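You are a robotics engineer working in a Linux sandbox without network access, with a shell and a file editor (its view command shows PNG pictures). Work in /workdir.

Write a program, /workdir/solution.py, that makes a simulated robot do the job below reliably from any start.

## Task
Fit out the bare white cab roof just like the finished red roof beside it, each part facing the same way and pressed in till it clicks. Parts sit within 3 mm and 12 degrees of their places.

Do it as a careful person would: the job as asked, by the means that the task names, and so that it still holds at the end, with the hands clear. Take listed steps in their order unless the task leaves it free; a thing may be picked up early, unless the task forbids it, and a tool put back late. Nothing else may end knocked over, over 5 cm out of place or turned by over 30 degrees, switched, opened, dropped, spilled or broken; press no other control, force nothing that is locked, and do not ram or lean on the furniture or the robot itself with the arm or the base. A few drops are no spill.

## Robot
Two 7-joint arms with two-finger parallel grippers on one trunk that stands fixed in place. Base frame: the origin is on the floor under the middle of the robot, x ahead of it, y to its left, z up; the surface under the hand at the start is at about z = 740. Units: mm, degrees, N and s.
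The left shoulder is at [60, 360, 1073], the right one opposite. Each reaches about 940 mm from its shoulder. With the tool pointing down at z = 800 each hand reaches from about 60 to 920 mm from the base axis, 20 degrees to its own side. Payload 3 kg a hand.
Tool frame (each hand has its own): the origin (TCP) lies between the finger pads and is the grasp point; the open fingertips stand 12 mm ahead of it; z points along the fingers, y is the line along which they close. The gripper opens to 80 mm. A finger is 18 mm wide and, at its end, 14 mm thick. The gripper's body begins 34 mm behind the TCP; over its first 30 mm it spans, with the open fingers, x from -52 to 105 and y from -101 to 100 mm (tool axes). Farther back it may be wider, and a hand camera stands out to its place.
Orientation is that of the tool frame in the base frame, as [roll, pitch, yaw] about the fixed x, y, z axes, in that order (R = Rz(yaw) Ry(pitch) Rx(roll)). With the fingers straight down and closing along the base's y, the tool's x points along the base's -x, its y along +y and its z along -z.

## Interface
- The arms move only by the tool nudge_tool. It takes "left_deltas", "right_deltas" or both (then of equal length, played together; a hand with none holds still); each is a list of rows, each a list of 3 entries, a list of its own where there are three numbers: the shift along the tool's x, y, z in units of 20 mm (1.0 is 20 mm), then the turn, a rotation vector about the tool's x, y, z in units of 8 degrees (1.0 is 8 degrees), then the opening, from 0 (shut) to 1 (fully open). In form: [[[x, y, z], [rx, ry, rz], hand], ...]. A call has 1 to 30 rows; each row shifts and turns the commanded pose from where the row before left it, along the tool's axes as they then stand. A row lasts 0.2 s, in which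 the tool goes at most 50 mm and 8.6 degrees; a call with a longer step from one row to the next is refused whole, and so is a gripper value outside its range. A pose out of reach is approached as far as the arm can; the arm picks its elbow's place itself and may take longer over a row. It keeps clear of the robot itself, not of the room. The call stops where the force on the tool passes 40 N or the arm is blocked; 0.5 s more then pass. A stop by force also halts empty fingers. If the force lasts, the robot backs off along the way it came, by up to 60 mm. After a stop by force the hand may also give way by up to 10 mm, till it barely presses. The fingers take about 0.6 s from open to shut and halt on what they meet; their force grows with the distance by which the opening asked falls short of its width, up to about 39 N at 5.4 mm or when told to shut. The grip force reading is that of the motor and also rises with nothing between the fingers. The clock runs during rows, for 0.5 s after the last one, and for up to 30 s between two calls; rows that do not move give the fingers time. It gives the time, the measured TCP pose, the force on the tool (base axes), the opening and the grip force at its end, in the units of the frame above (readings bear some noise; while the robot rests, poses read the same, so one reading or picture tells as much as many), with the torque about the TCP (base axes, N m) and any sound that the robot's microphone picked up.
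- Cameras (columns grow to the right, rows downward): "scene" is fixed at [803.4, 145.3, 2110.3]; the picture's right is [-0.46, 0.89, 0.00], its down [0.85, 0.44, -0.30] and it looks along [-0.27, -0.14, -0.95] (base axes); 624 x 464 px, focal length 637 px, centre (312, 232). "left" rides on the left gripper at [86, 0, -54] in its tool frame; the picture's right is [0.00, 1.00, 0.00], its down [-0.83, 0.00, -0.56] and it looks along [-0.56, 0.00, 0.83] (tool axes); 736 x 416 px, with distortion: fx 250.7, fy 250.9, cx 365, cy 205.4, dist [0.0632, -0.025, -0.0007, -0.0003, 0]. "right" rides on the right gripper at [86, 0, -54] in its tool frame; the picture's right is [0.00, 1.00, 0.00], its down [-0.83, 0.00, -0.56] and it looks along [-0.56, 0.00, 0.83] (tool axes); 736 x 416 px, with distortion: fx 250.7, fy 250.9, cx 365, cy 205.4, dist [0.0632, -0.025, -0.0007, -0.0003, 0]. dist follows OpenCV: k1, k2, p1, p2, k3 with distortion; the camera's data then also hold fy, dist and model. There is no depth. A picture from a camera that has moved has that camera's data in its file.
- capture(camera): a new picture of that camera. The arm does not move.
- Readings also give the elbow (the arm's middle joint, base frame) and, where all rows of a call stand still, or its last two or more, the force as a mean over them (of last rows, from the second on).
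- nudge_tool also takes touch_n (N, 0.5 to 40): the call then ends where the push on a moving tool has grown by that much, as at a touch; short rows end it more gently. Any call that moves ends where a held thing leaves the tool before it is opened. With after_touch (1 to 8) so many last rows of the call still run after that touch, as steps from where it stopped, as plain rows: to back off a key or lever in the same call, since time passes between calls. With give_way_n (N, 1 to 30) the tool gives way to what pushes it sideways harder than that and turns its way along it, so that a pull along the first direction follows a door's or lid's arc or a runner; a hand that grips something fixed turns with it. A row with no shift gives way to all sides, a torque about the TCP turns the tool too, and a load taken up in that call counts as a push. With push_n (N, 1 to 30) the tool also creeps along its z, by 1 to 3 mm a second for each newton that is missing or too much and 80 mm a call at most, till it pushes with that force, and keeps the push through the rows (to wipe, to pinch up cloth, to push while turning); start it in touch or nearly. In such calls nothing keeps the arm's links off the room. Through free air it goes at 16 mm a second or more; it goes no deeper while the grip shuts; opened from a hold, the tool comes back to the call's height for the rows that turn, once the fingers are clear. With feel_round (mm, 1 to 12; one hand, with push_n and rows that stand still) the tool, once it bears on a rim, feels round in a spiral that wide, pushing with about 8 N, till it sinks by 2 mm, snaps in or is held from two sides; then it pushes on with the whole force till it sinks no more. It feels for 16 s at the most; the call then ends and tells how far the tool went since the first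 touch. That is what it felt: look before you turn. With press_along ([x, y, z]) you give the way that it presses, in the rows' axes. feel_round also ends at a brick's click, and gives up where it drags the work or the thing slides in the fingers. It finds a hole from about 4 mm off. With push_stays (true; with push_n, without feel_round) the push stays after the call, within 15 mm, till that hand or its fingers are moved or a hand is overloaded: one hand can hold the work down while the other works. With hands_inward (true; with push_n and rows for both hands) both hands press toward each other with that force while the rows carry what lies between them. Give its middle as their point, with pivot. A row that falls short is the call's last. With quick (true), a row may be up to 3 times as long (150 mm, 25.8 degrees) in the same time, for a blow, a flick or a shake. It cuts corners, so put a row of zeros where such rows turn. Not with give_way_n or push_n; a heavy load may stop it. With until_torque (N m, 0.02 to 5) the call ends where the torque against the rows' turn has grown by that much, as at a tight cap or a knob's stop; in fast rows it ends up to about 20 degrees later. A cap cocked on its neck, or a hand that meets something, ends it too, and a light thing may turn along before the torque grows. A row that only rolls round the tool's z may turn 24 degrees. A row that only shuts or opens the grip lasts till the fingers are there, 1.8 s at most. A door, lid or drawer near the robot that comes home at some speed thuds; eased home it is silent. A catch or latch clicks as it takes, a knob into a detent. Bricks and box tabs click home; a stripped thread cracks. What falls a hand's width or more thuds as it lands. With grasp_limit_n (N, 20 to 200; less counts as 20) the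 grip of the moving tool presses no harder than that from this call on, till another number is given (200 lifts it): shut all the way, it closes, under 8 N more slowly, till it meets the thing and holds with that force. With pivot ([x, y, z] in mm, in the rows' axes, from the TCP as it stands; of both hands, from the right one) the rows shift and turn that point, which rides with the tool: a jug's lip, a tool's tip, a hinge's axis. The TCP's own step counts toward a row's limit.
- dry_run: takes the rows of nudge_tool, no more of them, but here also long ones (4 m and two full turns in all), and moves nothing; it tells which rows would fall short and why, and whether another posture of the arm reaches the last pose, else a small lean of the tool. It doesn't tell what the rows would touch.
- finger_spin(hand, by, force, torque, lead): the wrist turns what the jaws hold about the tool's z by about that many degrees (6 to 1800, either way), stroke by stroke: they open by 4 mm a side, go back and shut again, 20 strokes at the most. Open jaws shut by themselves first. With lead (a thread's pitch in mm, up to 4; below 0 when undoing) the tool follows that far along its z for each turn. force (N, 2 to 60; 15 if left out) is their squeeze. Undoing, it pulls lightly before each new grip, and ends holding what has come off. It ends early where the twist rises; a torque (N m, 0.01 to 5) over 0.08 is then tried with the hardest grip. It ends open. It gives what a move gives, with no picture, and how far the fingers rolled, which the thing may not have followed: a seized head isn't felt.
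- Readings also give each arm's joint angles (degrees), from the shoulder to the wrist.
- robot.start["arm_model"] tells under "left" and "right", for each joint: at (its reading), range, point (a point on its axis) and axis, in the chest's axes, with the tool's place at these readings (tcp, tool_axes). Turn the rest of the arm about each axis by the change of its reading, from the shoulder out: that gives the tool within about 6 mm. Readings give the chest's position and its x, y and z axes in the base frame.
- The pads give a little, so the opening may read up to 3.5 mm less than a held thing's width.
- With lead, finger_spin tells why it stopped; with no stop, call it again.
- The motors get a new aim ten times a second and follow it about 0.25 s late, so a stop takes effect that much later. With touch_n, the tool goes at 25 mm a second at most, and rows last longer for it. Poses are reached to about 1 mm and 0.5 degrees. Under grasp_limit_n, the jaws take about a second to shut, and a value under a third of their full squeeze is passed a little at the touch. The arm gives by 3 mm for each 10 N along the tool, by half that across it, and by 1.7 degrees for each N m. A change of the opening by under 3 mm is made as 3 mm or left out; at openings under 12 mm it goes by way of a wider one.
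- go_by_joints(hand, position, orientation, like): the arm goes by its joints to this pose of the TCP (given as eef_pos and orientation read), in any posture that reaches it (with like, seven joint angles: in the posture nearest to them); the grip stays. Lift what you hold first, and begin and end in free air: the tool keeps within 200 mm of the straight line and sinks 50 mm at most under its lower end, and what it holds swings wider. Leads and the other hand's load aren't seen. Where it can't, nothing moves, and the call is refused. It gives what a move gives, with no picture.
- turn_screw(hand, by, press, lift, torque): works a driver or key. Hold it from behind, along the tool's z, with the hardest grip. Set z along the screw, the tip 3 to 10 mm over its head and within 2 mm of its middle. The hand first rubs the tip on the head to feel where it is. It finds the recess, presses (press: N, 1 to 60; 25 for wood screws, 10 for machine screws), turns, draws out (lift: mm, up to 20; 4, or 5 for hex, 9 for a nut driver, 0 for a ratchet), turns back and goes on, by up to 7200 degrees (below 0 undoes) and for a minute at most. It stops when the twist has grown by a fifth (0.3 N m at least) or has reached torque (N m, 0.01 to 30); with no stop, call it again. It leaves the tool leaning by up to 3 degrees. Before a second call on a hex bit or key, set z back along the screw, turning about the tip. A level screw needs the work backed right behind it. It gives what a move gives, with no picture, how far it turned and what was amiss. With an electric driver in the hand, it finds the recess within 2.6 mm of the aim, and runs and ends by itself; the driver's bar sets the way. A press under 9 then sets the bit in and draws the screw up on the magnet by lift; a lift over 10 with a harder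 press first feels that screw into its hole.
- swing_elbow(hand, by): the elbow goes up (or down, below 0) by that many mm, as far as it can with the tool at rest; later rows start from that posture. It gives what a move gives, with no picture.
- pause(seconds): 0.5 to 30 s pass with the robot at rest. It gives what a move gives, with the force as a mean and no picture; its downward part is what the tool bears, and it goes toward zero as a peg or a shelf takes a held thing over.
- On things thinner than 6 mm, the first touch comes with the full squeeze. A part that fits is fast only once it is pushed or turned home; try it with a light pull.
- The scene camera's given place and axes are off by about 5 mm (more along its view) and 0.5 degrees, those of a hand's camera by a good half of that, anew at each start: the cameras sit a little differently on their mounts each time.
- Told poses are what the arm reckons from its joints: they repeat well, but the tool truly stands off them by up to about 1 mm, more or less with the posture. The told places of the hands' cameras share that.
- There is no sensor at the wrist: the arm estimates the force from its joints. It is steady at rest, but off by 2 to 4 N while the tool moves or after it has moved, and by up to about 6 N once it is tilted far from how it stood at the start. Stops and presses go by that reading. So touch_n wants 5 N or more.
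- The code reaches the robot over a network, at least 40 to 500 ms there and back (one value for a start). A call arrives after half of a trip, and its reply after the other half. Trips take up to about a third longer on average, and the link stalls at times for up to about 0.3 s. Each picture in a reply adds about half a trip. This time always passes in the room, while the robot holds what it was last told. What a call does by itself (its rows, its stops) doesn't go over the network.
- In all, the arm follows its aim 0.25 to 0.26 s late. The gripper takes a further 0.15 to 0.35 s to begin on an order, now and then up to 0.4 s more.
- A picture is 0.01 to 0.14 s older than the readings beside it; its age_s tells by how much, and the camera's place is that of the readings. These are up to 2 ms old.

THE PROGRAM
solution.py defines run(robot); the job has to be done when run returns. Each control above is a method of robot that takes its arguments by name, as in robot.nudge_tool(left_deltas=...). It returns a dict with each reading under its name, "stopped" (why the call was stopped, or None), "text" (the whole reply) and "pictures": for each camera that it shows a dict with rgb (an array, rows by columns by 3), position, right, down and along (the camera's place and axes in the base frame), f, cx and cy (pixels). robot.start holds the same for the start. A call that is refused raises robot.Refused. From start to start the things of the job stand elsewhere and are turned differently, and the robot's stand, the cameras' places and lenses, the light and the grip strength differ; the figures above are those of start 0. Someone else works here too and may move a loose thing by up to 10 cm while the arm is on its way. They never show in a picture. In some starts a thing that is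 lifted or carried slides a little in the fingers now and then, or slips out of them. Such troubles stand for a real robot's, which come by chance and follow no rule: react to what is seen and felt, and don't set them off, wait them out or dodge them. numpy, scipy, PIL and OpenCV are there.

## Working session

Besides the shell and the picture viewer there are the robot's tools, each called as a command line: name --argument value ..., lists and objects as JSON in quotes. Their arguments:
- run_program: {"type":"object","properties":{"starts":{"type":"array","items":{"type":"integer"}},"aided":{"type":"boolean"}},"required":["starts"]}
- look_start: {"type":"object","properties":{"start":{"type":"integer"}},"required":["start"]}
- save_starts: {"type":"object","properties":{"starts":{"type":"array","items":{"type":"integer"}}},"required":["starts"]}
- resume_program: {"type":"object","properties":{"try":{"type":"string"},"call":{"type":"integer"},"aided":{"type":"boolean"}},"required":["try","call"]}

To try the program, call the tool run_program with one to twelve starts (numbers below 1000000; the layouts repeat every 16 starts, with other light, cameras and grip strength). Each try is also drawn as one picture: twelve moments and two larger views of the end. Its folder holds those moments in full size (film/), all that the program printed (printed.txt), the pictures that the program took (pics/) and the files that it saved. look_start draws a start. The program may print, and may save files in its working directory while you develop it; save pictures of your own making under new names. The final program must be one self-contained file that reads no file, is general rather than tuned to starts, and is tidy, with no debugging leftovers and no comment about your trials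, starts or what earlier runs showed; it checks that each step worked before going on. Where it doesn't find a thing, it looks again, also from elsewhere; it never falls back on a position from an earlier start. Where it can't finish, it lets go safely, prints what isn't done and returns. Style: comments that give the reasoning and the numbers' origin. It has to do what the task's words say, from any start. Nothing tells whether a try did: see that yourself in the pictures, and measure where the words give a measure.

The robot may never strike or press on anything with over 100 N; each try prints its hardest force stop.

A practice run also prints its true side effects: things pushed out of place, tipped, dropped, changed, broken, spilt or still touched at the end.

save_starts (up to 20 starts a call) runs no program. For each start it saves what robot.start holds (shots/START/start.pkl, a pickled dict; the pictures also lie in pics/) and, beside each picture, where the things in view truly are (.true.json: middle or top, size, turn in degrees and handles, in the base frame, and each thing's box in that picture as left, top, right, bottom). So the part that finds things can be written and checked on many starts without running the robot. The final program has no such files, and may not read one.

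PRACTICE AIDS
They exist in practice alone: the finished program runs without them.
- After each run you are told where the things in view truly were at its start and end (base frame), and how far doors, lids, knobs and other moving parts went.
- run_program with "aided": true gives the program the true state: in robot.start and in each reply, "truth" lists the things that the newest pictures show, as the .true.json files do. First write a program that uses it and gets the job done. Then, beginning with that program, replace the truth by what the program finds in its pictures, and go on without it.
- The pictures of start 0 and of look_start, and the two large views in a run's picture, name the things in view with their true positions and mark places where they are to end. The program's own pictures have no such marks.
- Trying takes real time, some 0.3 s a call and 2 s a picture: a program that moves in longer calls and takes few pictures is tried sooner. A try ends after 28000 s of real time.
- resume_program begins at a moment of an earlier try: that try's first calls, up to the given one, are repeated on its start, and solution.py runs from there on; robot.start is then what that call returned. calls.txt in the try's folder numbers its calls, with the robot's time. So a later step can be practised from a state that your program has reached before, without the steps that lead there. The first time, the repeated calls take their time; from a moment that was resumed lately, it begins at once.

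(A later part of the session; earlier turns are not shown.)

```bash
cd /workdir && sed -n 1,420p solution.py
```

```text
"""Fit out the bare white cab roof like the finished red one beside it.

The hand cameras find both roofs, the two blocks and the loose parts by matching
drawn models against the pictures, and the red roof tells which part goes into
which socket and which way it faces.  A part that lies down cannot be stood up by
one hand without that hand meeting the table, so one hand lifts it by its peg and
passes it to the other, which takes it by its head and presses it in.

Units are mm, degrees, N and s.  A pose is a 4 x 4 matrix in the base frame.
"""
import copy
import re
from collections import Counter, namedtuple
from contextlib import suppress
from functools import cached_property
from itertools import product

import cv2
import numpy as np
from numpy.linalg import inv, norm
from scipy import fft, ndimage
from scipy.optimize import least_squares
from scipy.spatial import ConvexHull
from scipy.spatial.transform import Rotation

# ------------------------------------------------------------------ geometry

X, Y, Z = np.eye(3)


def unit(vector):
    return np.asarray(vector, float) / norm(vector)


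def shift(vector):
    pose = np.eye(4)
    pose[:len(vector), 3] = vector
    return pose


def turn(axis, degrees=None):
    """A turn about an axis, or by a rotation vector in degrees."""
    pose = np.eye(4)
    vector = np.asarray(axis, float) if degrees is None else unit(axis) * degrees
    pose[:3, :3] = Rotation.from_rotvec(vector, degrees=True).as_matrix()
    return pose


def frame(origin, z, y):
    """The pose at origin with this z axis and its y axis as near to y as may be."""
    z = unit(z)
    x = unit(np.cross(y, z))
    pose = shift(origin)
    pose[:3, :3] = np.column_stack([x, np.cross(z, x), z])
    return pose


def swing(start, end):
    """The shortest turn that takes one direction to another."""
    axis = np.cross(start, end)
    return turn(axis if norm(axis) > 1e-9 else X, angle(start, end))


def angle(a, b):
    return np.degrees(np.arccos(np.clip(unit(a) @ unit(b), -1, 1)))


def heading(vector):
    return np.degrees(np.arctan2(vector[1], vector[0]))


def apply(pose, points):
    return np.asarray(points, float) @ pose[:3, :3].T + pose[:3, 3]


def apart(a, b):
    """Distance between two points, seen from above."""
    return norm(np.asarray(a)[:2] - np.asarray(b)[:2])


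def downward(yaw=0.0, tilt=0.0):
    """Fingers down, camera toward the robot at yaw 0; tilt raises the camera's side."""
    return turn(Z, yaw) @ turn(Y, 180 + tilt)


# -------------------------------------------------------------------- models
# Every thing is a list of convex pieces.  The sizes were measured in close
# pictures of the hand cameras, to about half a millimetre.

TABLE = 740.0
BLOCK_TOP, ROOF_TOP = TABLE + 18, TABLE + 40
CATCH = 2.5  # a part stands this high in its socket till it clicks
Piece = namedtuple("Piece", "corners faces colour")  # faces: (corners, normal) of flat sides


def box(xs, ys, zs, colour="dark"):
    corners = np.array([[x, y, z] for x in xs for y in ys for z in zs], float)
    faces = [(corners[corners[:, k] == side], sign * np.eye(3)[k])
             for k, sides in enumerate((xs, ys, zs)) for side, sign in zip(sides, (-1, 1))]
    return Piece(corners, faces, colour)


def stack(layers, axis, colour, flat_ends=True):
    faces = [(layers[0], -axis), (layers[-1], axis)] if flat_ends else []
    return Piece(np.vstack(layers), faces, colour)


def lathe(axis, centre, rings, colour, flat_ends=True):
    """A round piece from rings of (place along the axis, radius)."""
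    angles = np.linspace(0, 2 * np.pi, 20, endpoint=False)[:, None]
    circle = np.cos(angles) * X + np.sin(angles) * np.cross(axis, X)
    layers = [np.array(centre) + place * axis + radius * circle for place, radius in rings]
    return stack(layers, axis, colour, flat_ends)


def slab(layers, colour):
    """A piece with rounded corners from layers of (z, xs, ys, corner radius)."""
    angles = np.radians([a + quarter for quarter in (0, 90, 180, 270) for a in (0, 30, 60, 90)])
    right, back = np.repeat([1, 0, 0, 1], 4), np.repeat([1, 1, 0, 0], 4)
    rings = [np.column_stack([np.where(right, xs[1] - r, xs[0] + r) + r * np.cos(angles),
                              np.where(back, ys[1] - r, ys[0] + r) + r * np.sin(angles),
                              np.full(16, z)]) for z, xs, ys, r in layers]
    return stack(rings, Z, colour)


def mark(corners, normal, colour="dark"):
    """A flat patch on the side of a thing."""
    corners = np.array(corners, float)
    return Piece(corners, [(corners, unit(normal))], colour)


def moved(pieces, pose):
    return [Piece(apply(pose, piece.corners),
                  [(apply(pose, corners), pose[:3, :3] @ normal) for corners, normal in piece.faces],
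                  piece.colour) for piece in pieces]


def corners_of(pieces):
    return np.vstack([piece.corners for piece in pieces])


def surface_of(pieces, spacing):
    """Points all over the pieces, about that far apart."""
    points = []
    for piece in pieces:
        if len(piece.faces) != 1:
            for a, b, c in piece.corners[ConvexHull(piece.corners).simplices]:
                count = int(max(norm(a - b), norm(b - c), norm(c - a)) / spacing) + 1
                i, j = np.tril_indices(count + 1)
                points.append(a + np.outer(i / count, b - a) + np.outer(j / count, c - b))
    points = np.vstack(points)
    return points[np.unique(np.round(points / spacing), axis=0, return_index=True)[1]]


# A part's own frame has its origin where it sits on the roof, z up and its front
# toward -y.  Its first piece is its peg.
PEG_LENGTH = 8.0
FLAT_PEG = box((-3.5, 3.5), (-2, 2), (-PEG_LENGTH, 0))
ROUND_PEG = lathe(Z, (0, 0, 0), [(-PEG_LENGTH, 2.5), (0, 2.5)], "dark")


def lamp_pieces(colour):
    axis = (0, 0, 13)
    housing = lathe(Y, axis, [(-3.8, 8.6), (3, 8)], colour)
    back = lathe(Y, axis, [(3, 8), (5, 5.5), (6.5, 2.5)], colour)
    rim = lathe(Y, axis, [(-6.5, 7.8), (-6, 9), (-3.8, 9)], "chrome")
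    return [FLAT_PEG, box((-6, 6), (-4, 4), (0, 4.3)), rim, mark(*rim.faces[0], "lens"),
            housing._replace(corners=np.vstack([housing.corners, back.corners]))]


def horn_pieces(length, tab):
    axis, mouth = (0, 0, 12), 7 - length
    flare = [(mouth + (-4 - mouth) * share, radius)
             for share, radius in ((0, 7), (0.2, 5), (0.5, 3.5), (1, 2.4))]
    return [FLAT_PEG, box((-7, 7), (-7, 7), (0, 5.5)), box((-4, 4), (-tab, -7), (0, 3)),
            lathe(Y, axis, [(-4, 6), (6, 6)], "light"),
            *[lathe(Y, axis, flare[k:k + 2], "light", False) for k in range(3)]]


BEACON_PIECES = [ROUND_PEG, lathe(Z, (0, 0, 0), [(0, 8), (5.5, 8)], "dark"),
                 lathe(Z, (0, 0, 0), [(5.5, 7), (17, 6.8), (20.5, 5), (23, 1.5)], "orange", False)]
AERIAL_PIECES = [ROUND_PEG, lathe(Z, (0, 0, 0), [(0, 6), (18, 5)], "dark"),
                 lathe(Z, (0, 0, 0), [(18, 1.2), (72, 1.2)], "chrome", False),
                 lathe(Z, (0, 0, 0), [(72, 2.2), (78, 2.2)], "dark", False)]
COOLER_PIECES = [box((-7.8, 7.8), (-11.8, 11.8), (-PEG_LENGTH, 0)),
                 slab([(0, (-18, 18), (-24, 24), 4), (12, (-18, 18), (-24, 24), 4),
                       (15, (-16.5, 16.5), (-22.5, 22.5), 3)], "light"),
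                 *[mark([(x, 4.03 * slot + y, 15) for x in (-12, 12) for y in (-1.1, 1.1)], Z)
                   for slot in range(-4, 5)]]


class Kind:
    """A sort of part.

    colour   what sets it off from the table
    socket   the sort of socket that takes it
    alike    the turns about z that leave its look and its peg unchanged
    rests    the directions, in its own frame, that point down when it is laid out
    falls    further such directions after a fall
    grip     height of the TCP over its seat when a hand has it by the head
    widths   what the jaws then hold across x and across y; 0 where they would not hold
    """

    def __init__(self, name, pieces, colour, socket, alike, rests, falls, grip, widths):
        self.name, self.pieces, self.colour, self.socket = name, pieces, colour, socket
        self.alike, self.rests, self.falls, self.widths = alike, rests, falls, widths
        corners = corners_of(pieces)
        self.middle = (corners.min(0) + corners.max(0)) / 2
        self.surface = surface_of(pieces, 1.0)
        # Its pose in the frame of a tool that has it by the head, the camera on either side.
        # On the tall, round parts the tool may also lean, which adds 40 mm to the arm's reach.
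        leans = (0, -12, 12) if socket == "small" else (0,)
        self.holds = [inv(shift(grip * Z) @ downward(jaws + flip, lean))
                      for jaws, width in zip((90, 0), widths) if width for flip in (0, 180) for lean in leans]

    def width(self, hold):
        return abs(hold[1, :2]) @ self.widths

    def lying(self, down):
        """Its pose when it rests that way on z = 0, its middle over the origin."""
        pose = swing(down, -Z) @ shift(-self.middle)
        return shift([0, 0, -apply(pose, corners_of(self.pieces))[:, 2].min()]) @ pose

    def placings(self, level, fallen):
        """The poses to try for it at the origin, in turns that move its ends by 3.5 mm."""
        rests = [self.lying(down) for down in self.rests + (self.falls if fallen else [])]
        if level > TABLE:
            # Its peg may stand in a block's hole, or on the catch of a socket.
            rests.append(shift([*-self.middle[:2], CATCH if level == ROOF_TOP else 0]))
        poses = []
        for rest in rests:
            radius = norm(apply(rest, self.surface)[:, :2], axis=1).max()
            is_round = self.socket == "small" and abs(rest[2, 2]) > 0.99
            yaws = np.linspace(0, 360, 1 if is_round else int(2 * np.pi * radius / 3.5), endpoint=False)
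            poses += [turn(Z, yaw) @ rest for yaw in yaws]
        return poses


# The rests after a fall are the stable faces of each model's convex hull.
LAMP = dict(socket="flat", alike=(0,), grip=16, widths=(0, 13),
            rests=[-Y], falls=[(0, 1, -0.07), (1, 0.15, -0.15), (-1, 0.15, -0.15), -Z])
HORN = dict(colour="light", socket="flat", alike=(0,), rests=[X, -X], grip=19, widths=(12, 0))
ROUND = dict(socket="small", alike=range(0, 360, 45))
KINDS = [
    Kind("yellow lamp", lamp_pieces("yellow"), "yellow", **LAMP),
    Kind("black lamp", lamp_pieces("dark"), None, **LAMP),
    Kind("short horn", horn_pieces(33, 10.5), falls=[(0, -0.48, -0.88), Y], **HORN),
    Kind("long horn", horn_pieces(49, 16.5), falls=[(0, -0.31, -0.95)], **HORN),
    Kind("cooler", COOLER_PIECES, "light", "large", (0, 180), rests=[-Z], falls=[X, (0.62, 0, -0.79)],
         grip=15, widths=(36, 48)),
    Kind("beacon", BEACON_PIECES, "orange", rests=[(1, 0, 0.1)], falls=[-Z], grip=19, widths=(14, 0), **ROUND),
    Kind("aerial", AERIAL_PIECES, None, rests=[], falls=[(1, 0, 0.05), -Z], grip=47, widths=(2.4, 0), **ROUND),
]

# A roof's frame has its origin in the middle of its top and its windscreen toward -y.
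SOCKET_SIZES = {"flat": (8.8, 5.7), "large": (17.4, 25.2), "small": (6.8, 6.8)}
SOCKETS = [((x, y, 0), sort) for x, y, sort in [
    (-51, -34.5, "flat"), (-17, -34.5, "flat"), (17, -34.5, "flat"), (51, -34.5, "flat"),
    (-51, 33.4, "flat"), (51, 33.4, "flat"), (0, 21.3, "large"),
    (-68, 71.2, "small"), (17, 71.2, "small"), (68, 71.2, "small")]]


def roof_pieces(colour):
    """The body, the visor under the windscreen, and the windscreen's two panes."""
    body = slab([(-40, (-88, 88), (-70, 84), 1), (-24, (-88, 88), (-70, 84), 1),
                 (0, (-84.5, 84.5), (-47, 84), 1)], colour)
    panes = [mark([(side * x, y, z) for x in (6, 68) for y, z in ((-58, -9), (-67, -20))], Z - Y)
             for side in (-1, 1)]
    return [body, box((-76, 76), (-83.5, -70), (-29, -26)), *panes]


ROOF_SURFACE = surface_of(roof_pieces("light"), 2.0)
BLOCK_PIECES = [box((-43.5, 43.5), (-66, 66), (-18, 0), "tan")]
BLOCK_SURFACE = surface_of(BLOCK_PIECES, 2.0)


def finger_pieces(opening):
    """Both fingers in the tool frame: 14 thick at the pad, 25 from 22 behind the TCP."""
    pieces = []
    for side in (-1, 1):
        for rows in ([(12, 9, 0, 14), (-6, 9, 0, 14)],
                     [(-6, 10.5, 0, 15), (-22, 10.5, 10, 25), (-34, 10.5, 10, 25)]):
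            corners = [[x, side * (opening / 2 + y), z]
                       for z, half, *ys in rows for x in (-half, half) for y in ys]
            pieces.append(Piece(np.array(corners, float), [], "light"))
    return pieces


def hand_boxes(opening):
    """The room a hand needs as it advances: rows of (least x, most x, most |y|, most z).

    The pads, three steps of the widening fingers, the palm, the box opposite the camera,
    the camera, its bracket, the palm's thick back, the wrist.  Found by touching a knob.
    """
    half = opening / 2
    return np.array([(-9, 9, half + 14, 12), (-10.5, 10.5, half + 18, -6), (-10.5, 10.5, half + 21, -11),
                     (-10.5, 10.5, half + 25, -16), (-18, 18, 102, -33), (-54, 0, 18, -44),
                     (76, 106, 18, -51), (0, 110, 24, -62), (-32, 32, 102, -62), (-48, 48, 48, -105)])


# ------------------------------------------------------------------ pictures

# The hand camera in the tool frame as the data sheet gives it (x right, y down, z ahead).
CAMERA_MOUNT = frame((86, 0, -54.4), (-0.562, 0, 0.827), (-0.827, 0, -0.562))


def read_pose(reply, hand):
    pose = shift(reply[hand + "_eef_pos"])
    pose[:3, :3] = Rotation.from_euler("xyz", reply[hand + "_orientation"], degrees=True).as_matrix()
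    return pose


class View:
    """A picture of a hand camera.  It gains from any later calibration of that hand."""

    def __init__(self, picture, hand, tool, opening):
        self.rgb, self.lens = np.asarray(picture["rgb"]), picture
        self.hand, self.tool = hand, tool
        # The palm fills the last 20 rows; the fingers are masked with 8 px to spare.
        self.clear = np.zeros(self.rgb.shape[:2], np.uint8)
        self.clear[2:-22, 2:-2] = 1
        for piece in moved(finger_pieces(max(opening, 0)), tool):
            self.hide(piece.corners, 8)

    def hide(self, corners, spare):
        outline = cv2.convexHull(self.project(corners).astype(np.int32))
        cv2.fillConvexPoly(self.clear, outline, 0)
        cv2.polylines(self.clear, [outline], True, 0, 2 * spare)

    def behind(self, solids, height):
        """This view without what the solids hide of a level plane."""
        view = copy.copy(self)
        view.clear = self.clear.copy()
        for points in solids:
            if points[:, 2].max() > height:
                view.hide(np.maximum(points, [-np.inf, -np.inf, height]), 1)
        return view

    @property
    def eye(self):
        return (self.tool @ self.hand.mount)[:3, 3]

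    def project(self, points, mount=None):
        local = apply(inv(self.tool @ (self.hand.mount if mount is None else mount)), points)
        # The clip keeps the lens polynomial from folding far points back into the picture.
        depth = np.maximum(local[..., 2], 1e-3)
        x, y = np.clip(local[..., 0] / depth, -1.7, 1.7), np.clip(local[..., 1] / depth, -1.1, 1.1)
        k1, k2, p1, p2, k3 = self.lens["dist"]
        r2 = x * x + y * y
        radial = 1 + r2 * (k1 + r2 * (k2 + r2 * k3))
        u = x * radial + 2 * p1 * x * y + p2 * (r2 + 2 * x * x)
        v = y * radial + p1 * (r2 + 2 * y * y) + 2 * p2 * x * y
        return np.stack([self.lens["f"] * u + self.lens["cx"],
                         self.lens["fy"] * v + self.lens["cy"]], -1)

    def sample(self, points):
        """Colours at a grid of points, and which of them the camera sees."""
        pixels = self.project(points).astype(np.float32)
        return (cv2.remap(self.rgb, pixels, None, cv2.INTER_CUBIC, borderMode=cv2.BORDER_REPLICATE),
                cv2.remap(self.clear, pixels, None, cv2.INTER_NEAREST))

    def sees(self, points):
        return self.sample(np.reshape(points, (1, -1, 3)))[1].mean()


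class Grid:
    """Square cells on the xy plane of a pose, centred on its origin."""

    def __init__(self, pose, half, cell):
        self.pose, self.cell = pose, cell
        self.half = np.ceil(np.broadcast_to(half, 2) / cell).astype(int)
        self.shape = tuple(2 * self.half[::-1] + 1)

    def point(self, column, row):
        x, y = (column - self.half[0]) * self.cell, (row - self.half[1]) * self.cell
        return apply(self.pose, np.stack([x, y, np.zeros_like(x)], -1))

    @cached_property
    def points(self):
        return self.point(*np.indices(self.shape)[::-1])

    def cells(self, points):
        return apply(inv(self.pose), points)[..., :2] / self.cell + self.half


def ramp(values, zero, one):
    return np.clip((values - zero) / (one - zero), 0, 1)


def colour_share(rgb, colour):
    """How well each pixel fits a colour, from 0 to 1.

    Measured green/red and blue/red: red 0.2, 0.16; orange 0.55, 0.1; yellow 0.78, 0.06;
    tan 0.74, 0.47; greys 1, 1.  Lights and cameras move these by under a tenth.  The
    table and the black parts stay under 75 of 255, all else lies over 110.
    """
    red, green, blue = np.moveaxis(rgb.astype(np.float32) + 1, -1, 0)
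    lit = ramp(np.maximum(red, green), 70, 110)
    green, blue = green / red, blue / red
    if colour == "dark":
        return 1 - lit
    if colour == "lit":
        return lit
    if colour in ("light", "chrome"):
        return lit * ramp(blue, 0.6, 0.75)
    if colour == "tan":
        return lit * ramp(blue, 0.27, 0.37) * ramp(blue, 0.72, 0.6) * ramp(green, 0.55, 0.65)
    if colour == "red":
        return ramp(red, 50, 80) * ramp(green, 0.45, 0.33)
    if colour == "yellow":
        return lit * ramp(blue, 0.42, 0.28) * ramp(green, 0.56, 0.68)
    if colour == "orange":
        return lit * ramp(blue, 0.42, 0.28) * ramp(green, 0.78, 0.66) * ramp(green, 0.3, 0.4)
    return np.zeros_like(lit)


def gradients(image):
    image = cv2.GaussianBlur(np.log(image + np.float32(20)), (0, 0), 0.7)
    return [cv2.Sobel(image, cv2.CV_32F, *order, scale=1 / 8) for order in ((1, 0), (0, 1))]
```

```bash
cd /workdir && sed -n 420,830p solution.py
```

```text
def doubled(gx, gy):
    """Gradients with their angles doubled, which ignores the darker side, and their squares."""
    xx, yy, xy = (a * b if a.ndim == 2 else cv2.transform(a * b, np.full((1, 3), 1 / 3))
                  for a, b in ((gx, gx), (gy, gy), (gx, gy)))
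    return np.array([xx - yy, 2 * xy]), xx + yy


def seen_edges(rgb, seen):
    """Edge directions in a picture, of length near 1 on any edge that stands out of the grain.

    In the logarithm the faint outline of a black part on the dark table counts like any
    other.  Soft shadows are wide, gentle slopes, and are taken away as such.
    """
    directions, power = doubled(*[g - cv2.GaussianBlur(np.clip(g, -0.04, 0.04), (0, 0), 3)
                                  for g in gradients(rgb)])
    grain = 2 * np.sqrt(np.median(power[seen > 0])) if seen.any() else 1
    return directions / (power + np.clip(grain, 0.008, 0.04) ** 2)


def drawn_edges(shades):
    """Edge directions in a drawing, thin and of equal weight, their lengths summing to 1."""
    directions, power = doubled(*gradients(shades))
    scale = cv2.dilate(power, np.ones((3, 3))) + 0.08 ** 2
    return directions / (scale * max((power / scale).sum(), 1))


def evidence(view, grid, colour):
    """What a view shows on a grid: edges, darkness, the colour sought and white; and where it sees."""
    rgb, seen = view.sample(grid.points)
    layers = [*seen_edges(rgb, seen), *[colour_share(rgb, each) - 0.5 for each in ("dark", colour, "light")]]
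    return np.float32(layers) * seen, seen


def drawing(pieces, eye, grid):
    """The pieces as seen from eye, thrown onto the grid's plane.

    Returns a picture with another shade for each side, and a map of the pieces.
    """
    shades, labels = np.zeros(grid.shape, np.uint8), np.zeros(grid.shape, np.uint8)
    to_grid = inv(grid.pose)
    source = apply(to_grid, eye)

    def outline(corners):
        local = apply(to_grid, corners)
        flat = source[:2] + (local - source)[:, :2] * source[2] / (source[2] - local[:, 2:])
        return cv2.convexHull(np.round((flat / grid.cell + grid.half) * 16).astype(np.int32))

    # Far pieces are painted first and marks, which have but one face, last.
    for k, piece in sorted(enumerate(pieces), key=lambda item: (
            len(item[1].faces) == 1, -norm(item[1].corners.mean(0) - eye))):
        facing = [face for face in piece.faces if face[1] @ (eye - face[0][0]) > 0]
        if len(piece.faces) == 1 and not facing:
            continue
        shade, hull = 60 if piece.colour == "dark" else 150, outline(piece.corners)
        cv2.fillConvexPoly(shades, hull, shade, cv2.LINE_AA, 4)
        cv2.fillConvexPoly(labels, hull, k + 1, cv2.LINE_8, 4)
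        for corners, normal in facing:
            cv2.fillConvexPoly(shades, outline(corners), shade * (1 + 0.7 * max(normal[2], 0)), cv2.LINE_AA, 4)
    return shades, labels


def template(pieces, eye, grid, colour):
    """Weights for the evidence, and a constant, such that a perfect fit scores 1.

    Edges earn the score.  It is cut by the share of the thing that has the wrong
    colour, and by the share of a rim round it that has its own colour, since a
    thing of this size must end there.
    """
    shades, labels = drawing(pieces, eye, grid)
    colours = np.array([""] + [piece.colour for piece in pieces])
    dark, own, lens = ((colours == each)[labels] for each in ("dark", colour, "lens"))
    rim = cv2.dilate(labels, np.ones((9, 9))).astype(bool) & ~cv2.dilate(labels, np.ones((3, 3))).astype(bool)
    # A colour that shows on less than a quarter of the thing counts for less.
    area = np.count_nonzero(labels)
    shown = min(4 * own.sum() / area, 1) ** 2
    shares = ((dark, 0.9 - 0.6 * shown), (own, 0.6 * shown), (rim, 0.3), (lens, lens.sum() / area))
    weights = [mask * weight / max(mask.sum(), 1) for mask, weight in shares]
    layers = [*drawn_edges(shades), weights[0], weights[1] - weights[2], weights[3]]
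    return np.float32(layers), -0.5 * sum(weight.sum() for weight in weights)


class Correlator:
    """Scores a template at every place where it lies wholly within the evidence."""

    def __init__(self, layers):
        self.shape = np.array(layers.shape[1:])
        self.padded = [fft.next_fast_len(length, True) for length in self.shape]
        self.spectrum = fft.rfft2(layers, self.padded)

    def scores(self, weights, constant):
        spectrum = fft.fft(fft.rfft(weights, self.padded[1]), self.padded[0], axis=1)
        rows, columns = self.shape - weights.shape[1:] + 1
        return fft.irfft2((self.spectrum * spectrum.conj()).sum(0), self.padded)[:rows, :columns] + constant


def peak(scores):
    """The best score and its column and row, refined by parabolas through its neighbours."""
    row, column = np.unravel_index(scores.argmax(), scores.shape)
    return scores[row, column], column + vertex(scores[row], column), row + vertex(scores[:, column], row)


def vertex(values, k):
    if not 0 < k < len(values) - 1:
        return 0.0
    before, at, after = values[k - 1:k + 2]
    return 0.5 * (after - before) / max(2 * at - before - after, 1e-9)


Fit = namedtuple("Fit", "score pose")


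def match(views, pieces, colour, plane, poses, reach, cell):
    """For each pose, its best fit in all the views when slid along the plane by up to reach.

    Each view is resampled onto the plane, where sliding a thing merely slides its
    image, so that one drawing and one correlation try every place at once.
    """
    size = max(np.abs(apply(inv(plane) @ pose, corners_of(pieces))).max() for pose in poses)
    tall = max(np.abs(apply(inv(plane) @ pose, corners_of(pieces))[:, 2]).max() for pose in poses)
    small = Grid(plane, size + tall + 6 * cell, cell)
    slides = Grid(plane, reach, cell)
    large = Grid(plane, (small.half + slides.half - 0.5) * cell, cell)
    shown = [(view.eye, Correlator(evidence(view, large, colour)[0])) for view in views]
    fits = []
    for pose in poses:
        placed = moved(pieces, pose)
        scores = [picture.scores(*template(placed, eye, small, colour)) for eye, picture in shown]
        score, column, row = peak(np.mean(scores, 0))
        fits.append(Fit(score, shift(slides.point(column, row) - plane[:3, 3]) @ pose))
    return fits


def best(fits):
    return max(fits, key=lambda fit: fit.score)


def turned(pose, centre, yaws, axis=Z):
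    return [shift(centre) @ turn(axis, yaw) @ shift(-centre) @ pose for yaw in yaws]


def mosaic(views, grid, colour):
    """The mean evidence of the views on a grid; near views that look straight down count most."""
    total, weights = 0, 1e-9
    for view in views:
        layers, seen = evidence(view, grid, colour)
        weight = seen * np.float32(200 / norm(grid.points - view.eye, axis=-1)) ** 6
        total, weights = total + layers * weight, weights + weight
    return total / weights


def scan(mosaics, grid, pieces, colour, poses, count):
    """The best few separate fits in a mosaic.  The poses are for a thing at the origin.

    What also fits in a second, earlier mosaic is not new, and is marked down by as much.
    """
    size = max(np.abs(apply(pose, corners_of(pieces))[:, :2]).max() for pose in poses)
    small = Grid(shift(grid.pose[2, 3] * Z), size + 6 * grid.cell, grid.cell)
    pictures = [Correlator(np.pad(layers, [(0, 0), (small.half[1],) * 2, (small.half[0],) * 2]))
                for layers in mosaics]
    top, which = np.full(grid.shape, -np.inf), np.zeros(grid.shape, int)
    for k, pose in enumerate(poses):
        weights = template(moved(pieces, pose), 1e5 * Z, small, colour)
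        scores, *earlier = [picture.scores(*weights) for picture in pictures]
        scores -= sum(np.maximum(cv2.dilate(each, np.ones((3, 3))), 0) for each in earlier)
        which[scores > top] = k
        top = np.maximum(top, scores)
    rows, columns = np.nonzero(top == ndimage.maximum_filter(top, int(1.5 * size / grid.cell)))
    order = np.argsort(-top[rows, columns])[:count]
    return [Fit(top[row, column], shift(grid.point(column, row)[:2]) @ poses[which[row, column]])
            for row, column in zip(rows[order], columns[order])]


# ------------------------------------------------------------ finding things

def find_sockets(views, grid):
    """The roof pose that puts the most dark spots with light surroundings on its sockets."""
    light = mosaic(views, grid, "light")[3] + 0.5
    spots = {}
    for sort, size in SOCKET_SIZES.items():
        around = np.ones((int(max(size) / grid.cell) + 5,) * 2)
        closed = cv2.morphologyEx(light, cv2.MORPH_CLOSE, around)
        spots[sort] = cv2.GaussianBlur(closed * (closed - light), (0, 0), 2.5 / grid.cell)
    white = cv2.blur(light, (int(110 / grid.cell),) * 2)
    fits = []
    for yaw in range(0, 360, 3):
        total = 0
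        for place, sort in SOCKETS:
            step = np.float32(shift(apply(turn(Z, yaw), place) / -grid.cell)[:2, [0, 1, 3]])
            total = total + cv2.warpAffine(np.minimum(spots[sort], 0.3) / 0.3, step, grid.shape[::-1])
        score, column, row = peak(total / len(SOCKETS) * white)
        fits.append(Fit(score, shift(grid.point(column, row)) @ turn(Z, yaw)))
    return best(fits)


def socket_pixel(view, roof, socket):
    """Where a view shows the middle of an open socket near its expected place, or None."""
    place, sort = socket
    size = np.array(SOCKET_SIZES[sort])
    grid = Grid(roof @ shift(place), size / 2 + 9, 0.33)
    rgb, seen = view.sample(grid.points)
    grey = rgb.mean(-1)
    white = np.percentile(grey, 70)
    if white < 110:
        return None
    depth = 1 - grey / white
    labels, count = ndimage.label((depth > 0.25) | (seen == 0))
    for k in range(1, count + 1):
        spot = labels == k
        cut_off = spot.sum() > spot[1:-1, 1:-1].sum() or not seen[spot].all()
        if not cut_off and 0.5 < spot.sum() * grid.cell ** 2 / size.prod() < 1.4:
            weight = ramp(depth, 0.08, 0.38) * ndimage.binary_dilation(spot, iterations=3)
            return view.project(grid.point(*ndimage.center_of_mass(weight)[::-1]))
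    return None


def calibrate(hand, straight, turned_views, roof):
    """Fit the camera's mount and the roof's pose to the sockets seen from several sides.

    A mount is off by up to 6 mm and a degree, more than a peg forgives.  Its error can be
    told from the roof's only in views with the hand turned, so each of those has to show
    half the sockets.  Returns the roof's pose, or None if the fit is poor.
    """
    for _ in range(2):
        sightings = [(view, socket[0], pixel) for view in straight + turned_views for socket in SOCKETS
                     if (pixel := socket_pixel(view, roof, socket)) is not None]
        if len(sightings) < 15:
            return None

        def unpack(x):
            return (shift(x[:3]) @ CAMERA_MOUNT @ turn(x[3:6]), roof @ shift(x[6:9]) @ turn(Z, x[9]))

        def errors(x):
            mount, pose = unpack(x)
            misses = [view.project(apply(pose, place), mount) - pixel for view, place, pixel in sightings]
            return np.concatenate([*misses, [0.5 * (pose[2, 3] - ROOF_TOP)]])

        result = least_squares(errors, np.zeros(10), loss="soft_l1", f_scale=0.5)
        hand.mount, roof = unpack(result.x)
    counts = Counter(view for view, _, _ in sightings)
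    # A sound fit leaves about 0.2 px.
    sound = np.median(np.abs(result.fun)) < 0.6 and all(2 * counts[view] >= len(SOCKETS) for view in turned_views)
    return roof if sound else None


def nearest_views(views, points, count):
    """The views that show most of these points, from near by and from above."""
    middle = np.mean(points, 0)

    def merit(view):
        ray = view.eye - middle
        return view.sees(points) ** 3 * ray[2] / (ray @ ray)

    ranked = sorted(views, key=merit, reverse=True)[:count]
    return [view for view in ranked if merit(view) >= 0.3 * merit(ranked[0])]


def refine(views, pieces, colour, pose, step, reach, cell):
    """Polish a fit: its place, and its turn about the vertical within two steps."""
    corners = apply(pose, corners_of(pieces))
    centre = (corners.min(0) + corners.max(0)) / 2
    yaws = step * np.arange(-2, 3)
    scores = [fit.score for fit in match(views, pieces, colour, shift(centre),
                                         turned(pose, centre, yaws), reach, cell)]
    k = int(np.argmax(scores))
    poses = turned(pose, centre, [yaws[k] + step * vertex(scores, k)])
    return match(views, pieces, colour, shift(centre), poses, reach, cell)[0]


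def find_large(views, area, pieces, colour, top, count):
    """Fits of a roof or of blocks in an area, best first."""
    grid = Grid(shift([*area.centre, top]), area.half, 3.0)
    poses = [shift(top * Z) @ turn(Z, yaw) for yaw in range(0, 360, 5)]
    fits = []
    for rough in scan([mosaic(views, grid, colour)], grid, pieces, colour, poses, count + 1):
        near = nearest_views(views, Grid(rough.pose, 60, 20).points.reshape(-1, 3), 4)
        # From above, front and back look much alike, so both are tried in perspective.
        fit = best([refine(near, pieces, colour, rough.pose @ turn(Z, yaw), 3, 24, 1.5) for yaw in (0, 180)])
        fits.append(refine(near, pieces, colour, fit.pose, 0.7, 4, 1.0))
    return sorted(fits, key=lambda fit: -fit.score)[:count]


Area = namedtuple("Area", "centre half")


def fit_part(views, kind, colour, place, placings, reach, cell):
    """The best fit of a part near a place, in one of these poses."""
    tries = [shift(place) @ pose for pose in placings]
    fits = match(views, kind.pieces, colour, shift(place + 8 * Z), tries, reach, cell)
    fits.sort(key=lambda fit: -fit.score)
    return best([refine(views, kind.pieces, colour, fit.pose, 3, 2.5, cell) for fit in fits[:3]])


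def fit_new_part(surveys, kind, colour, place, placings):
    """A part's fit in the first of the surveys, marked down by what it scores in the others."""
    around = Grid(shift(place + 7 * Z), 12, 6).points.reshape(-1, 3)
    latest, *earlier = [nearest_views(views, around, 3) for views in surveys]
    score, pose = fit_part(latest, kind, colour, place, placings, 16, 0.8)
    for views in earlier:
        score -= max(match(views, kind.pieces, colour, shift(place + 8 * Z), [pose], 2, 0.8)[0].score, 0)
    return Fit(score, pose)


def seen_roof(view, roof, sockets):
    """The roof's pose as the open sockets in one view put it, or None if they disagree.

    The first socket has to be among them, and counts most.
    """
    pixels = [socket_pixel(view, roof, socket) for socket in sockets]
    found = [(socket[0], pixel) for socket, pixel in zip(sockets, pixels) if pixel is not None]
    if pixels[0] is None or 3 * len(found) < len(sockets):
        return None

    def errors(x):
        pose = roof @ shift(x[:2]) @ turn(Z, x[2])
        misses = [view.project(apply(pose, place)) - pixel for place, pixel in found]
        return np.concatenate([3 * misses[0], *misses, [x[2]]])

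    result = least_squares(errors, np.zeros(3), loss="soft_l1")
    return roof @ shift(result.x[:2]) @ turn(Z, result.x[2]) if np.median(np.abs(result.fun)) < 2 else None


# ---------------------------------------------------------------------- arms

class Trouble(Exception):
    """A step did not work; the job goes on from a fresh look."""


class Hand:
    def __init__(self, name, start):
        self.name, self.side = name, 1 if name == "left" else -1
        self.shoulder = np.array([60, 360 * self.side, 1073])
        self.mount = CAMERA_MOUNT
        self.opening = min(start[name + "_gripper_width"], 80)
        self.holds = None  # (kind, its pose in the tool frame)
        self.home = shift([450, 470 * self.side, 1000]) @ downward()

    def wrist(self, pose):
        """A pose's lean from the vertical as a rotation vector, and its yaw.

        The last joint turns 164 degrees either way.  The yaw is counted from the middle
        of that range, 45 degrees off the arm's own direction, and that middle comes last.
        """
        lean = swing(-Z, pose[:3, 2])
        middle = heading(pose[:3, 3] - self.shoulder) - 45 * self.side
        yaw = heading(-(inv(lean) @ pose)[:3, 0]) - middle
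        return Rotation.from_matrix(lean[:3, :3]).as_rotvec(degrees=True), (yaw + 180) % 360 - 180, middle

    def reaches(self, pose):
        """Whether a near upright pose is in reach and well away from the other hand's home.

        The wrist gets 790 from the shoulder; some of that and of the last joint is spared.
        """
        wrist = apply(pose, -200 * Z)
        return (190 < apart(wrist, self.shoulder) < 778 and wrist[1] * self.side > -240
                and abs(self.wrist(pose)[1]) < 154)

    def drawn_in(self, pose, reach=765):
        """A pose, moved toward the shoulder as far as the arm's length demands."""
        outward = (apply(pose, -200 * Z) - self.shoulder) * (1, 1, 0)
        return shift(-unit(outward) * max(norm(outward) - reach, 0)) @ pose

    def above(self, pose):
        """A pose, drawn back along the fingers to a height where the hand can cross the table.

        There it and its load clear the aerial on a roof, 118 over the table, by 25 mm.
        """
        hanging = apply(self.holds[1], self.holds[0].surface)[:, 2].max() if self.holds else 0
        missing = TABLE + 143 + max(hanging, 12) - pose[2, 3]
        return self.drawn_in(pose @ shift(missing / pose[2, 2] * Z), 778) if missing > 0 else pose

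    def path(self, start, goal, count):
        """Poses along the straight line, turning the way round that the wrist allows."""
        (lean0, yaw0, middle0), (lean1, yaw1, middle1) = self.wrist(start), self.wrist(goal)
        return [shift(start[:3, 3] + share * (goal - start)[:3, 3]) @ turn(lean0 + share * (lean1 - lean0))
                @ downward(yaw0 + middle0 + share * (yaw1 + middle1 - yaw0 - middle0))
                for share in np.arange(1, count + 1) / count]


def rows_through(start, poses, opening):
    """The rows of nudge_tool that lead through the poses (20 mm and 8 degrees a unit)."""
    rows = []
    for pose in poses:
        step, start = inv(start) @ pose, pose
        spin = Rotation.from_matrix(step[:3, :3]).as_rotvec(degrees=True)
        rows.append([(step[:3, 3] / 20).tolist(), (spin / 8).tolist(), float(opening / 80)])
    return rows


class Arms:
    """Moves, grips and pictures, each checked."""

    def __init__(self, robot):
        self.robot, self.reply, self.clicked = robot, robot.start, False
        self.hands = self.left, self.right = Hand("left", robot.start), Hand("right", robot.start)

    def other(self, hand):
        return self.right if hand is self.left else self.left

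    def pose(self, hand):
        return read_pose(self.reply, hand.name)

    def width(self, hand):
        return self.reply[hand.name + "_gripper_width"]

    def call(self, control, **arguments):
        try:
            self.reply = control(**arguments)
        except self.robot.Refused as refusal:
            raise Trouble(f"a move was refused: {refusal}") from refusal
```

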